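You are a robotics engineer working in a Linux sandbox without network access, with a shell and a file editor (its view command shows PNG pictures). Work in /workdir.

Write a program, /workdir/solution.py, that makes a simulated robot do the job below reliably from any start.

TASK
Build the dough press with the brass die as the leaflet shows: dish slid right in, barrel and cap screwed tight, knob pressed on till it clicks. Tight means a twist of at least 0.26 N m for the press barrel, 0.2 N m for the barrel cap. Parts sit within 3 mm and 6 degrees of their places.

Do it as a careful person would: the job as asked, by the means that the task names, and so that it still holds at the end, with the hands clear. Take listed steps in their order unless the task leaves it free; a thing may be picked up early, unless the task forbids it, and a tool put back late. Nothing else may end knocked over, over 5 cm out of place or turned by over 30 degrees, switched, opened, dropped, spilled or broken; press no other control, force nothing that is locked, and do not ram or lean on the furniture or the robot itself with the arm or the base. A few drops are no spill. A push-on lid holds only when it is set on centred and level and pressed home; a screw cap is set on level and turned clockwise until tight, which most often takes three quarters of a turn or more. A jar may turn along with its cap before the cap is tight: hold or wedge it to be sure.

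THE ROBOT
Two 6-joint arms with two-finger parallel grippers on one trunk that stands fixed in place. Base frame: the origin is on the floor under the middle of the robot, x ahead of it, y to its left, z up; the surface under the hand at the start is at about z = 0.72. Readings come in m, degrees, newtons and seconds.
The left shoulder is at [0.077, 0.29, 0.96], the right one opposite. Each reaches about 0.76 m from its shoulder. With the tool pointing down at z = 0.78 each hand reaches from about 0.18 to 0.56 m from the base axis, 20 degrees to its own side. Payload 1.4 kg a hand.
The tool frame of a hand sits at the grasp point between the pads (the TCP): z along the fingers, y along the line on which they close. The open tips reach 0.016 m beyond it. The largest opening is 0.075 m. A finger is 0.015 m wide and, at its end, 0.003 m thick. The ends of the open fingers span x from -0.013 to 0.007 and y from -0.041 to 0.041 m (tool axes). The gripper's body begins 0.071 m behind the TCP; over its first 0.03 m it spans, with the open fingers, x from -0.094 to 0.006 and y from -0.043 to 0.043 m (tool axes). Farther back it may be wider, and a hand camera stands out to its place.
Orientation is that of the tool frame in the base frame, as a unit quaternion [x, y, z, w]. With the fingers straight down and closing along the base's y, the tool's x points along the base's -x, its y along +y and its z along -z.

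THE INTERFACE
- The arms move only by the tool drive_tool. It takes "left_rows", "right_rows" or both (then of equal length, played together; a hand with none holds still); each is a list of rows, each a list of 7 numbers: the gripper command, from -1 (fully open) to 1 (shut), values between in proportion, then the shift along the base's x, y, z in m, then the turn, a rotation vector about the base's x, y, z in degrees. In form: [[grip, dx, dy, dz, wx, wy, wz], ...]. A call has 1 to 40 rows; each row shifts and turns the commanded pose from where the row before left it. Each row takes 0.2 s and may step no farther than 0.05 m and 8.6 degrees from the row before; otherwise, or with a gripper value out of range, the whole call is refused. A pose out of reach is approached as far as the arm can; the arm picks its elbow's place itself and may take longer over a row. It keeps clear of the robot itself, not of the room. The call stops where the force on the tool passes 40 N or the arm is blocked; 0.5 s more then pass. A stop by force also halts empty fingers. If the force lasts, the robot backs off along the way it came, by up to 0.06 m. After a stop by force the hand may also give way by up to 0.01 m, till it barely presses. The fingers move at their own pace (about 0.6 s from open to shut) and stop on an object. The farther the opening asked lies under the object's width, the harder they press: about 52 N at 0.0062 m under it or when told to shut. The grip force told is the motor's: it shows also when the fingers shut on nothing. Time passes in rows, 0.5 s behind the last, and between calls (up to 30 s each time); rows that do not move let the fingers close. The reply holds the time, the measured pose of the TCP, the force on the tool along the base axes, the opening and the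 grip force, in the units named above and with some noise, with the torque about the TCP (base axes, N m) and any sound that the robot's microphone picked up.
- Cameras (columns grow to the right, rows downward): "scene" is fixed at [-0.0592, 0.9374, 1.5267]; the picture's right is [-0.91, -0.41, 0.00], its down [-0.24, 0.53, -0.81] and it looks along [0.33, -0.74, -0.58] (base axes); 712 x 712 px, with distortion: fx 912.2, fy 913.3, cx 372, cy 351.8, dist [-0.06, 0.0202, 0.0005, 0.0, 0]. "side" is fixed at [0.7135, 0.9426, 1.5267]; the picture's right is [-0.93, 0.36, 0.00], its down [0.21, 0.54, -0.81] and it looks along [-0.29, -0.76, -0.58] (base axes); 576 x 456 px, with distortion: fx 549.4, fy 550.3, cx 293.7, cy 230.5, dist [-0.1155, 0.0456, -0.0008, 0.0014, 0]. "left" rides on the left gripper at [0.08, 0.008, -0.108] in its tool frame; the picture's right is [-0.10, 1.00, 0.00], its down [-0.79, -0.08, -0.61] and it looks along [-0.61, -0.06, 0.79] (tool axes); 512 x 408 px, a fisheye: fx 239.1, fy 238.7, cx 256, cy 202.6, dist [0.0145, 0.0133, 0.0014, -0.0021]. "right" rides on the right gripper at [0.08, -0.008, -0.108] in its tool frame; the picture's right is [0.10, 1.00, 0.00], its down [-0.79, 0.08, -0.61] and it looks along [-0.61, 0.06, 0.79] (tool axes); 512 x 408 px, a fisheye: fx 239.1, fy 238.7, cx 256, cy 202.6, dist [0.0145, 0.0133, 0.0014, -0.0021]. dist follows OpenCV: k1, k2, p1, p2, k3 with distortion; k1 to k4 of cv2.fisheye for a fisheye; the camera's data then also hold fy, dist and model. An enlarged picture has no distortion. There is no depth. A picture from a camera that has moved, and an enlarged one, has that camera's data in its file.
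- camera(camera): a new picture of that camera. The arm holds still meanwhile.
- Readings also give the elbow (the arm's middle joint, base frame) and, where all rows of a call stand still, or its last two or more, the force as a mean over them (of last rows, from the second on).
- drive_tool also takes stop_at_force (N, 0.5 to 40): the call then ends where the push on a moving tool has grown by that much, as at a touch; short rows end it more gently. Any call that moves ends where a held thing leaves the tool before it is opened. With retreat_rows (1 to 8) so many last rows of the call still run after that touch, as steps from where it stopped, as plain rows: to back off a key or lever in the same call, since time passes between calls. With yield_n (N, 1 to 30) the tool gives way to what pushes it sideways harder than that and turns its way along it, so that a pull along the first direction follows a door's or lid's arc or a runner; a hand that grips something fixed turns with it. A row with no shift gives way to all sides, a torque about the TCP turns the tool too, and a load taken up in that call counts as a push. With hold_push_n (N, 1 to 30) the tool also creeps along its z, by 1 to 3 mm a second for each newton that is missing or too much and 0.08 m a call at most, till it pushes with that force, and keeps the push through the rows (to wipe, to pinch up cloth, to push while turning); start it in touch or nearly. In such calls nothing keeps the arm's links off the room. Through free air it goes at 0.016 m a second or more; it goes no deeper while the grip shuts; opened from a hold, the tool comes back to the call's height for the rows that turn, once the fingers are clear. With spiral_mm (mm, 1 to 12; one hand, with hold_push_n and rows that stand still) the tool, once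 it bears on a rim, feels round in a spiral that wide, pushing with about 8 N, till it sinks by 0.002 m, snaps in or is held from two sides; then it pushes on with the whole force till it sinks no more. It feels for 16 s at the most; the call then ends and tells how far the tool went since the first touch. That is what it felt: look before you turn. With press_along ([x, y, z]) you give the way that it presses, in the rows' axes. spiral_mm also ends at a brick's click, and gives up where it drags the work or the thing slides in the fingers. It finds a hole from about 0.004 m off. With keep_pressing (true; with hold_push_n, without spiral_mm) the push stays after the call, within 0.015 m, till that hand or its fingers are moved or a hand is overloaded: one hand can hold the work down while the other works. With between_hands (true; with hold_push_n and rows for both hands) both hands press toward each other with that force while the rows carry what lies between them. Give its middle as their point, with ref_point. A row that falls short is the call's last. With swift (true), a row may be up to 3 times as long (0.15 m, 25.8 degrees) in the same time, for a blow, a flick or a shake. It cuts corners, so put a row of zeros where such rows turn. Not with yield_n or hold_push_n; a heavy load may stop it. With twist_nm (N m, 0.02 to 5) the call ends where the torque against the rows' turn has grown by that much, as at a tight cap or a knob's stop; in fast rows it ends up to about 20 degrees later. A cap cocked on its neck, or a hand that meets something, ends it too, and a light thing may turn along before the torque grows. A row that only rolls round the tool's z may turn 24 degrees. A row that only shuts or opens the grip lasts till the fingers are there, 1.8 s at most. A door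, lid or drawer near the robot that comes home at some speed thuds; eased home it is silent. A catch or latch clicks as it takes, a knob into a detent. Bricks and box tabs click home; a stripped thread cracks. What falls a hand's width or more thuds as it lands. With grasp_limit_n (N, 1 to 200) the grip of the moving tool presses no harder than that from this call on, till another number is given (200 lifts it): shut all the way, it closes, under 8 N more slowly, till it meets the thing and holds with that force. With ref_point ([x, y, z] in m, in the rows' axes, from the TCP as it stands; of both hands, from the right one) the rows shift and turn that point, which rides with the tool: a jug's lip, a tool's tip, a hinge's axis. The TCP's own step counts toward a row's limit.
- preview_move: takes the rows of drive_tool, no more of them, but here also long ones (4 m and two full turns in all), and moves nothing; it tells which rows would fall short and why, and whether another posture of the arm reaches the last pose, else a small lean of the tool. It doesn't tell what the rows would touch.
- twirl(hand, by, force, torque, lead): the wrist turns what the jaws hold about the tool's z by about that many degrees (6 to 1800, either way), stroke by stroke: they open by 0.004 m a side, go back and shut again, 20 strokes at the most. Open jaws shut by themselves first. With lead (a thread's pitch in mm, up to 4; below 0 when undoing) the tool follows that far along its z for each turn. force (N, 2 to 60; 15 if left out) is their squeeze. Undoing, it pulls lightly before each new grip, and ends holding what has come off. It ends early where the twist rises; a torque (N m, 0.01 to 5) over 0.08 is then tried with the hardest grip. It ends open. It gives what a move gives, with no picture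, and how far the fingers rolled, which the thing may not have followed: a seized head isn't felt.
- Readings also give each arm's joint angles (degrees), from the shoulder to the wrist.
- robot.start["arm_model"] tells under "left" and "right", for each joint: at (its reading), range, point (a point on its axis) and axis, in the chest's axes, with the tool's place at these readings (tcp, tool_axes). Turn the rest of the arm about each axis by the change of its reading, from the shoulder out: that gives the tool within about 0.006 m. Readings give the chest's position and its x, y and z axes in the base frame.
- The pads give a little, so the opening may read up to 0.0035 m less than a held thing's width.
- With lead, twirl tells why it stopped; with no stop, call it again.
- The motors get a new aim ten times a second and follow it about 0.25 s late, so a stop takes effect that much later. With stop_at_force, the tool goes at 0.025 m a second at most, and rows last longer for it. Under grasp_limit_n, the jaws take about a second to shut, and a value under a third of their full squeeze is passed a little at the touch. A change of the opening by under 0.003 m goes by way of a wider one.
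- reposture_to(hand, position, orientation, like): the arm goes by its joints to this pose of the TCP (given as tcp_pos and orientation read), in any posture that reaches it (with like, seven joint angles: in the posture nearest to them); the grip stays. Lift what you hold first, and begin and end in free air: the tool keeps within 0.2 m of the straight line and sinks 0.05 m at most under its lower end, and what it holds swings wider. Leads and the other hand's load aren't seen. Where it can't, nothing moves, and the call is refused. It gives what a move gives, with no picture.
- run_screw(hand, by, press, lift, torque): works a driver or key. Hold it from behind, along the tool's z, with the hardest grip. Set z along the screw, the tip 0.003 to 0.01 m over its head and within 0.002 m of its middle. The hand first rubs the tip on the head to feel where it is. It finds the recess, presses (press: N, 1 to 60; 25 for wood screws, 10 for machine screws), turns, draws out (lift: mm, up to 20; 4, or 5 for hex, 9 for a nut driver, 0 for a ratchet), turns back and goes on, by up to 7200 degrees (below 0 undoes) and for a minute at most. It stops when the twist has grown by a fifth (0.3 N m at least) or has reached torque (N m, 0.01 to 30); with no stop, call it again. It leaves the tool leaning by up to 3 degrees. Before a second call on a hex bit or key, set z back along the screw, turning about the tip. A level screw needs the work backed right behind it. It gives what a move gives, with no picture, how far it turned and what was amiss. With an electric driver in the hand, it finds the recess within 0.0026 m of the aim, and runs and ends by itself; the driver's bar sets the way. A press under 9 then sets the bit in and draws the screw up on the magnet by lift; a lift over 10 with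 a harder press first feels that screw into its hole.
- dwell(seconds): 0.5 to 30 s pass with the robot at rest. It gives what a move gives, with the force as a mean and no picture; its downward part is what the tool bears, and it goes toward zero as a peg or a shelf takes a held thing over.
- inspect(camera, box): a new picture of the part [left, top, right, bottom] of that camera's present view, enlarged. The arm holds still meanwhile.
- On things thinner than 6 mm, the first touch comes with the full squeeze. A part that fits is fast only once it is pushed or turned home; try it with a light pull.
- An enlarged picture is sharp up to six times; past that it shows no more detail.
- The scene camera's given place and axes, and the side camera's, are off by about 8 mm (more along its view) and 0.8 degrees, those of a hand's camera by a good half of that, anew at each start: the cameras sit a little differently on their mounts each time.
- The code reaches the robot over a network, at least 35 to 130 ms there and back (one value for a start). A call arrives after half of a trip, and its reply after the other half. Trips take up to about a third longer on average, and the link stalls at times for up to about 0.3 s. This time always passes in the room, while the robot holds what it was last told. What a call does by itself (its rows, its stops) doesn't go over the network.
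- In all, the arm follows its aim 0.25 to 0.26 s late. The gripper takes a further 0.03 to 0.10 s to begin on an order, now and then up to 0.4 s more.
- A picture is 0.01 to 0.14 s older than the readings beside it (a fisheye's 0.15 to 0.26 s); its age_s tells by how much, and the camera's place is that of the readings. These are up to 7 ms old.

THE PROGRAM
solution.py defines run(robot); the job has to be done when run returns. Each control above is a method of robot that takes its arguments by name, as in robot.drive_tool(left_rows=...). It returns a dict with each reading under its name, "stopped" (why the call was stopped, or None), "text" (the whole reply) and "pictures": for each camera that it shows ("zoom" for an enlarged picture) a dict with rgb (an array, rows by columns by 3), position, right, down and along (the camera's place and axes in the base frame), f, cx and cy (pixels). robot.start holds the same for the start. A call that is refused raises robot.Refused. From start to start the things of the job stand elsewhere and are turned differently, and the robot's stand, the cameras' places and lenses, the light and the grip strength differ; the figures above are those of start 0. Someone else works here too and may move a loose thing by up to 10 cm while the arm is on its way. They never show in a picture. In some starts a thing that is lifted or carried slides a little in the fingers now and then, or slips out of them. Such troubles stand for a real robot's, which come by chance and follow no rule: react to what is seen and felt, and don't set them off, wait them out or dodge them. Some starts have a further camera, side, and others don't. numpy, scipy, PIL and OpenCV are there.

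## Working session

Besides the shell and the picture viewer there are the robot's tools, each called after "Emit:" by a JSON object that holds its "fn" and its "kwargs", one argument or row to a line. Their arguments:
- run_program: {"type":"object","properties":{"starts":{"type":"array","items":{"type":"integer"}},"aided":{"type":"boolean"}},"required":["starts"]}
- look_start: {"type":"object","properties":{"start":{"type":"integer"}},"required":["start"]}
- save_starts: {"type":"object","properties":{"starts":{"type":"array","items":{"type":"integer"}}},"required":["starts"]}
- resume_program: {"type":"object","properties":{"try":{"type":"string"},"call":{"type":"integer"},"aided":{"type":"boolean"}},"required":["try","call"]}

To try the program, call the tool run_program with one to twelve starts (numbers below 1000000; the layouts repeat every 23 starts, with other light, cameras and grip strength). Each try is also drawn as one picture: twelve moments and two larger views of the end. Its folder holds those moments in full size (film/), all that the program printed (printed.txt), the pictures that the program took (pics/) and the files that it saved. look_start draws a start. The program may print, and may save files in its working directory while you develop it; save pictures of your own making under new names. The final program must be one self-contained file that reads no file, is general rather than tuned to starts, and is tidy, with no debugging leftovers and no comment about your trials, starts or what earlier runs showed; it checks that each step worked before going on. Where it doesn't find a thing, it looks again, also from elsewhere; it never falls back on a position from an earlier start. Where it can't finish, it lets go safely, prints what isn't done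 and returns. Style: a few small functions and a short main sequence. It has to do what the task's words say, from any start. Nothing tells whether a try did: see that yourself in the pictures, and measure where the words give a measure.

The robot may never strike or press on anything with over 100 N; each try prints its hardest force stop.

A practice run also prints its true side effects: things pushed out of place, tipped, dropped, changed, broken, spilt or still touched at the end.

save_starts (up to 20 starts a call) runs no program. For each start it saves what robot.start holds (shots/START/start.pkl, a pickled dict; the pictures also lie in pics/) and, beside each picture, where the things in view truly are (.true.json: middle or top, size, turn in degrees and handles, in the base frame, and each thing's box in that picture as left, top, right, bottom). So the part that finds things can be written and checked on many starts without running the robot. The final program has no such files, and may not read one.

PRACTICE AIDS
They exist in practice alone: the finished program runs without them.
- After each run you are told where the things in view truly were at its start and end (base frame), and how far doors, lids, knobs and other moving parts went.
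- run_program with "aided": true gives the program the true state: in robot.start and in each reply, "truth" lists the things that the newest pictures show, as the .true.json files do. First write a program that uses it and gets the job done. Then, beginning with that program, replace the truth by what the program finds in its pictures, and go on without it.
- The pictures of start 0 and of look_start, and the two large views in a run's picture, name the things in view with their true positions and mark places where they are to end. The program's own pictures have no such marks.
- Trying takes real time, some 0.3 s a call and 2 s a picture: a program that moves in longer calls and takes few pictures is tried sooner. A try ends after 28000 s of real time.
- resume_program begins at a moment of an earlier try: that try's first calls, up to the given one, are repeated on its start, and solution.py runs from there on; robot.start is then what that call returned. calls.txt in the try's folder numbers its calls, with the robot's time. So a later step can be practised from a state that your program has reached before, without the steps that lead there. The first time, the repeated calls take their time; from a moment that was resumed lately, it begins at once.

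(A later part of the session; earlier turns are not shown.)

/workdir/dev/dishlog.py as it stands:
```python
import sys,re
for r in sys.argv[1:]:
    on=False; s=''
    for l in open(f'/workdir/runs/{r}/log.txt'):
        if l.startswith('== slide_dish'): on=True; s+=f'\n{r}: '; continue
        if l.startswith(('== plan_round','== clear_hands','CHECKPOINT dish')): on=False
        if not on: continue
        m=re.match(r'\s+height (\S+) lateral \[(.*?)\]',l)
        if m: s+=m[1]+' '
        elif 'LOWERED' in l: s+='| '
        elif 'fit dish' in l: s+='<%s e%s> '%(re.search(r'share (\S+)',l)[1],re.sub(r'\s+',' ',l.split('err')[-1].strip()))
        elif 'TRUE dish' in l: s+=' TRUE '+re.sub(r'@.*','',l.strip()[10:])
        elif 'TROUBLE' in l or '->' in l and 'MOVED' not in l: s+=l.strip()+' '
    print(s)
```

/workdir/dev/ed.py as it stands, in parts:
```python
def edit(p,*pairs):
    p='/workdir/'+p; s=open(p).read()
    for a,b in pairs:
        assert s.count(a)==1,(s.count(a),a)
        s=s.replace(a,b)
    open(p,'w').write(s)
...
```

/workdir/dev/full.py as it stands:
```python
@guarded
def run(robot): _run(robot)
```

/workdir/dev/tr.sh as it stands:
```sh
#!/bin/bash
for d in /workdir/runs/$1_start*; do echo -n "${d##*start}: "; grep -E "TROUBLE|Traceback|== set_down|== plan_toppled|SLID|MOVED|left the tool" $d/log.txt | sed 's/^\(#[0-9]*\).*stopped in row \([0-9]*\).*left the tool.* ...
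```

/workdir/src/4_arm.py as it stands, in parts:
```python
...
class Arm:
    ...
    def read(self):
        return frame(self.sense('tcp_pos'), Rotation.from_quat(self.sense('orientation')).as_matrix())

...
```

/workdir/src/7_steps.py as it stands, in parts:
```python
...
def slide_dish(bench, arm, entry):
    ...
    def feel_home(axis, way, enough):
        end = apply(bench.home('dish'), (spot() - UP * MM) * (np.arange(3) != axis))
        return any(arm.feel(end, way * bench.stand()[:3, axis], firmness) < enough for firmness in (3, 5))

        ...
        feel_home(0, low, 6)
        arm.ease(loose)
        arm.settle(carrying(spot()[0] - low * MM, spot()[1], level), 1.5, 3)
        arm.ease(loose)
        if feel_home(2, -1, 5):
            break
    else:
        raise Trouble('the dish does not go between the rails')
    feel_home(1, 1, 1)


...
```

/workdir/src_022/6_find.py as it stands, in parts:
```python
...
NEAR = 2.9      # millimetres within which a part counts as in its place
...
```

```bash
cd /workdir; ls -d runs/024*; bash dev/tr.sh 024 400; python3 dev/dishlog.py $(cd runs; ls -d 024_start*) | grep . | cut -c1-620
```

```text
runs/024_start28
runs/024_start47
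runs/024_start54
runs/024_start63
runs/024_start70
runs/024_start72
runs/024_start86
runs/024_start93
28: SLID dish [3 1 -2 -0 1 0.];

47: SLID dish [-0 1 -5 -1 -0 -1.];

54: 
63: 
70: 
72: 
86: T:dish does not lie in its place;

93: SLID dish [5 0 -2 -1 2 -1.];

024_start28: <0.82 e[ 0.6 -1.9 5.1]> <0.82 e[1.4 2.7 0.8]> 13.1 10.0 6.0 6.0 5.8 5.8 6.1 | 8.9 6.9 2.1 0.4 0.1 -0.5 -1.1 -0.2 | 1.3 1.2 1.0 0.8 1.2 | 13.9 10.8 6.9 2.9 0.1 0.1 -0.1 -0.2 0.0 |  TRUE [0.475, -0.096, 0.741] yaw -91.0 tilt 0 [0.732, 0.75] <0.82 e[-0.1 0.8 3.1]> -> 2.1 
024_start47: <0.64 e[-4.1 11. 1.2]> <0.86 e[0.7 3.9 4.4]> 15.5 15.7 9.8 8.3 7.4 6.7 6.7 6.8 7.2 | 12.8 11.1 8.2 4.2 0.9 -0.8 -1.4 -2.2 -2.6 -3.0 -2.4 | 1.4 1.1 1.2 0.9 1.4 | 19.8 19.1 18.1 17.1 11.6 11.1 7.5 3.2 1.4 1.6 1.7 1.6 | 1.6 1.7 1.6 1.7 1.7 1.6 2.1 |  TRUE [0.504, 0.023, 0.75] yaw 83.0 tilt 7 [0.733, 0.768] <0.83 e[ 2.6 -2.4 1. ]> -> 1.5 
024_start54: <0.92 e[-1.2 0.6 3.4]> <0.93 e[ 0.7 -4.3 3.1]> 15.3 14.9 11.7 8.6 8.6 8.9 9.1 8.6 | 12.6 12.4 11.5 9.4 5.9 4.2 0.6 -2.7 -2.9 -3.4 -3.5 -3.5 | 3.0 2.8 2.7 2.8 3.1 | 10.3 7.4 4.5 1.0 -1.3 -1.5 -1.7 -2.0 -1.3 |  TRUE [0.473, 0.084, 0.741] yaw -89.0 tilt 0 [0.732, 0.75] <0.88 e[ 1.2 -1.9 0.8]> -> 0.8 
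024_start63: <0.75 e[-1.9 -1.8 2.7]> <0.63 e[ 0.1 -0. 4.6]> 16.2 15.7 11.3 7.4 6.9 4.8 2.8 2.6 2.2 2.9 | 10.8 9.9 9.4 8.5 8.1 6.0 1.2 -0.0 -3.6 -3.9 -3.6 | -1.7 -1.6 -2.4 -2.6 -2.1 | 26.5 26.2 26.3 26.3 26.6 | 26.5 26.0 23.8 20.8 19.3 15.7 12.4 8.1 4.5 4.6 4.7 4.5 4.7 4.6 3.3 |  TRUE [0.392, -0.008, 0.745] yaw -78.0 tilt 2 [0.734, 0.757] <0.86 e[ 0. -0.7 -0.2]> -> 1.4 
024_start70: <0.67 e[-2.9 4.7 1.8]> <0.86 e[1. 4.2 4.9]> 16.3 15.6 11.2 8.6 7.7 7.5 7.8 8.7 | 12.0 9.6 6.6 2.4 0.6 -0.4 -1.2 -1.8 -2.4 -3.7 -3.0 | 2.8 2.6 2.5 2.0 2.4 | 20.2 18.1 15.9 12.2 8.9 5.3 0.4 -0.4 -0.4 -0.6 -0.4 |  TRUE [0.503, 0.023, 0.745] yaw 85.0 tilt 3 [0.732, 0.758] <0.78 e[-1.2 1. 0.2]> -> 1.2 
024_start72: <0.85 e[-5.3 2. 2.4]> <0.96 e[-2.7 -1.8 3.9]> 16.2 16.6 12.0 7.8 7.8 7.6 6.8 7.8 | 12.8 12.4 11.8 9.6 7.6 6.3 5.3 2.9 -0.1 -3.5 -3.6 -3.8 | 2.9 2.8 2.4 1.7 2.0 | 14.1 13.5 12.0 6.8 5.5 -0.6 -0.8 -1.2 -1.2 -0.6 |  TRUE [0.459, 0.006, 0.741] yaw 5.0 tilt 0 [0.732, 0.75] <0.83 e[-1.2 0.1 -0. ]> -> 0.3 
024_start86: <0.67 e[ 0.4 -0.9 7.6]> <0.69 e[-0.3 -0.4 6.8]> 15.2 13.3 10.2 8.6 7.0 3.4 2.7 2.4 2.2 3.1 | 10.5 10.1 9.4 8.8 7.8 5.5 2.3 -1.3 -3.4 -4.3 -4.1 | -1.3 -1.6 -2.1 -2.3 -1.6 | 24.3 24.4 24.3 24.3 24.6 | 24.6 24.5 23.4 20.5 17.0 13.0 9.6 4.6 1.9 1.5 1.2 0.8 0.9 0.9 1.0 |  TRUE [0.39, -0.008, 0.741] yaw -78.0 tilt 0 [0.732, 0.75] <0.91 e[-0.8 0.4 1.6]> -> inf TROUBLE the dish does not lie in its place 
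024_start93: <0.73 e[-3.6 8.4 2.7]> <0.81 e[1.3 5.1 4.4]> 18.2 16.7 11.6 8.0 7.9 7.7 7.9 8.8 | 11.6 9.6 5.4 2.5 2.0 1.5 0.8 0.1 -0.6 -0.3 | 6.0 5.0 1.3 1.1 1.2 0.6 1.1 | 17.5 17.2 17.1 16.8 17.1 | 16.9 16.2 13.7 7.5 5.4 0.4 0.1 -0.0 -0.0 -0.1 0.1 0.3 |  TRUE [0.504, 0.024, 0.747] yaw 83.0 tilt 4 [0.732, 0.761] <0.81 e[-1.1 -0.9 1.2]> -> 1.8 
```

```bash
cd /workdir && python3 dev/sq.py 024_start47 "slide_dish" 75 -v | tail -48 | sed 's/ gap \([0-9.]*\) [0-9.]*/ g\1/' | cut -c1-150; python3 dev/sq.py 024_start86 "over_seat dish" 6 | cut -c1-200
```

```text
#80 r n3 p [583,14,758] F [0.8,0.2,2.3] T [-0.13,0.11,0.04] g2.7 h6.7[1.6 2.2 0] s [-3 -2 -7]
#81 r n3 p [584,15,758] F [1.9,0.0,2.4] T [-0.17,0.12,0.0] g2.7 h6.8[2.4 2.7 0] s [-5 -4 -11]
#82 r n4 p [584,15,758] F [-1.4,-0.7,1.0] T [-0.02,0.03,0.0] g2.7 h7.2[2.3 3.6 0] s [-1 0 -2]; L6.8
#83 r n3 p [585,14,758] F [-1.1,0.0,0.2] T [-0.05,-0.01,0.03] g2.7 h12.8[0.9 -0.1 1.1] s [-2 -3 -3]
#84 r n3 p [584,12,759] F [2.6,1.6,0.4] T [-0.09,0.06,-0.07] g2.7 h11.1[0.6 -0.1 1.5] s [-2 -5 -3]
#85 r n3 p [584,10,758] F [1.9,0.9,0.6] T [-0.04,0.05,-0.04] g2.7 h8.2[0.3 0 1.3] s [-3 -6 -4]
#86 r n3 p [584,6,758] F [2.5,0.4,0.4] T [-0.02,0.09,-0.05] g2.7 h4.2[0.8 -0.1 1.4] s [-3 -6 -5]
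#87 r n3 p [583,2,759] F [3.6,1.7,0.4] T [-0.07,0.01,-0.06] g2.7 h0.9[0.3 0 1.8] s [-3 -7 -6]
#88 r n3 p [583,1,758] F [1.2,2.4,0.0] T [-0.03,0.11,-0.08] g2.7 h-0.8[-0.1 0 1.4] s [-3 -9 -7]
#89 r n3 p [583,0,759] F [3.0,3.3,0.2] T [-0.02,0.11,-0.16] g2.7 h-1.4[-0.5 0 1.7] s [-3 -13 -8]
#90 r n3 p [582,0,759] F [2.7,3.8,0.0] T [0.01,0.11,-0.19] g2.7 h-2.2[-0.9 0.1 1.7] s [-3 -17 -9]
#91 r n3 p [582,0,759] F [1.0,5.2,0.2] T [0.01,0.09,-0.27] g2.7 h-2.6[-0.9 0.1 1.9] s [-3 -20 -11]
#92 r n3 p [582,-0,759] F [2.5,6.8,-0.5] T [0.0,0.13,-0.4] g2.7 h-3.0[-1 0.1 2.4] s [-2 -24 -12]
#93 r n4 p [582,0,760] F [0.7,3.4,-0.3] T [0.1,-0.01,-0.27] g2.7 h-2.4[-1.1 0.1 2.7] s [-2 -16 -6]; L-3.0
#94 r n4 p [582,1,760] F [-2.8,0.0,-0.2] T [0.04,-0.07,-0.01] g2.7
#95 r n4 p [583,3,757] F [0.3,1.1,-0.6] T [0.02,-0.04,0.01] g2.7
#96 r n3 p [582,4,756] F [-2.6,0.6,-0.8] T [0.0,-0.08,-0.05] g2.7
#97 r n3 p [583,4,755] F [1.1,0.9,1.2] T [-0.07,0.04,0.02] g2.7 h1.4[1.1 0.4 0] s [-3 -4 -5]
#98 r n3 p [583,4,755] F [1.5,0.6,1.8] T [-0.16,0.04,0.02] g2.7 h1.1[1 0.3 0] s [-3 -4 -9]
#99 r n3 p [583,4,755] F [2.9,0.6,3.4] T [-0.21,0.08,0.03] g2.7 h1.2[0.9 0.4 0] s [-4 -4 -13]
#100 r n3 p [583,4,755] F [3.0,0.0,4.7] T [-0.3,0.08,0.05] g2.7 h0.9[0.8 0.9 0] s [-4 -5 -17]
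#101 r n4 p [583,4,755] F [2.8,1.9,1.3] T [-0.08,0.08,0.03] g2.7 h1.4[1 0.6 0] s [-4 -5 -8]; L0.9
#102 r n3 p [582,4,756] F [2.5,1.7,0.9] T [-0.11,0.18,0.13] g2.7 h19.8[0 0.5 0.6] s [-8 -5 -9]
#103 r n3 p [582,6,756] F [4.7,1.0,1.6] T [-0.05,0.2,0.17] g2.7 h19.1[0.1 1.7 0.3] s [-11 -6 -9]
#104 r n3 p [580,5,757] F [3.5,1.8,0.3] T [-0.01,0.17,0.17] g2.1 h18.1[0.1 1.4 1.4] s [-13 -6 -11]
#105 r n3 p [579,6,759] F [4.1,1.5,0.4] T [-0.02,0.22,0.15] g2.1 h17.1[0.2 1.7 2.4] s [-16 -7 -14]
#106 r n3 p [574,6,759] F [3.8,1.2,1.9] T [-0.03,0.16,0.17] g2.1 h11.6[0.1 1.4 2.2] s [-15 -8 -15]
#107 r n3 p [573,6,759] F [4.1,2.0,1.5] T [-0.07,0.21,0.19] g2.1 h11.1[0.1 1.6 2.4] s [-18 -9 -17]
#108 r n3 p [570,7,759] F [1.9,1.6,1.4] T [0.02,0.19,0.18] g2.1 h7.5[0.2 1.7 2.4] s [-19 -9 -17]
#109 r n3 p [566,7,759] F [4.4,2.3,1.6] T [0.0,0.2,0.2] g2.1 h3.2[0.2 1.8 2.7] s [-18 -9 -17]
#110 r n3 p [564,7,760] F [6.0,1.4,1.3] T [-0.04,0.33,0.22] g2.1 h1.4[0.2 1.9 2.9] s [-20 -9 -17]
#111 r n3 p [563,8,761] F [5.8,2.2,0.9] T [-0.04,0.35,0.32] g2.5 h1.6[0.2 2.3 3.5] s [-24 -8 -18]
#112 r n3 p [563,8,763] F [6.2,0.4,0.1] T [-0.02,0.3,0.34] g2.5 h1.7[0.2 2.4 4.8] s [-28 -8 -19]
#113 r n4 p [564,7,765] F [1.4,-0.2,-0.8] T [0.08,0.02,0.09] g2.2 h1.6[0.2 2 7.5] s [-20 -5 -13]; L1.7
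#114 r n3 p [563,7,764] F [4.7,1.9,0.5] T [-0.03,0.14,0.24] g2.2 h1.6[0.2 2.1 6.4] s [-24 -6 -18]
#115 r n3 p [563,7,764] F [6.2,2.1,2.7] T [-0.07,0.32,0.29] g2.2 h1.7[0.2 2.2 5.3] s [-28 -7 -22]
#116 r n3 p [563,7,764] F [6.1,1.3,1.0] T [-0.05,0.35,0.39] g2.5 h1.6[0.2 2.4 5] s [-32 -7 -23]
#117 r n3 p [562,7,766] F [6.7,0.7,1.4] T [-0.07,0.34,0.33] g2.5 h1.7[0.2 1.9 5.9] s [-35 -6 -24]
#118 r n3 p [562,7,768] F [7.7,1.2,2.5] T [-0.02,0.34,0.33] g2.5 h1.7[0.2 2.1 7.2] s [-39 -6 -25]
#119 r n3 p [561,6,771] F [8.2,1.1,2.3] T [-0.03,0.28,0.3] g2.2 h1.6[0.1 1.5 9.1] s [-42 -5 -26]
#120 r n5 p [563,6,770] F [4.0,2.7,-1.3] T [0.01,-0.1,-0.05] g2.1 h2.1[0.1 0.6 10.4] s [-28 -5 -17]; L1.6 |sta [489,26,762] y85 t0 |dis [504,23,750] y
#121 r n2 p [546,0,759] F [4.6,0.4,-0.6] T [-0.05,-0.02,0.03] g16.3
#122 r n9 p [534,-15,796] F [0.6,0.7,-0.5] T [0.01,-0.03,-0.02] g16.3
== over_seat dish
pic 36 dish 0.83 moved [5.4 -3.2 1 -0.6 0.2 -1.9] err [2.6 -2.4 1]
pic 36 press 0.79 moved [2.9 -5.7 0.4 -0.7 -0.1 -0.9]; -> 1.5
CHECKPOINT dish call 123
END calls 123 cpu 31
== over_seat dish <38 dish .91 e[-0.8 .4 1.6]> <38 press .84 m[-1.2 .1 .7]>; -> inf
TROUBLE the dish does not lie in its place
== clear_hands
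== over_seat dish <39 dish .68 e[-0.8 -1.8 3.3]> <39 press .72 m[2.1 .5 -0.9]>; -> 2.1
CHECKPOINT dish call 132
END calls 132 cpu 34
```

```bash
cd /workdir && cat > /tmp/e6.py <<'E'
exec(open('/workdir/dev/ed.py').read())
edit('src/7_steps.py',('''    feel_home(1, 1, 1)
''','''    feel_home(1, 1, NEAR)
    feel_home(2, -1, 5)     # pushing against the stop can lift its near end
    feel_home(1, 1, 5)
'''))
E
python3 /tmp/e6.py; cp -r src src_025; ./build.sh dev/full.py
```

```text
1536 solution.py
```

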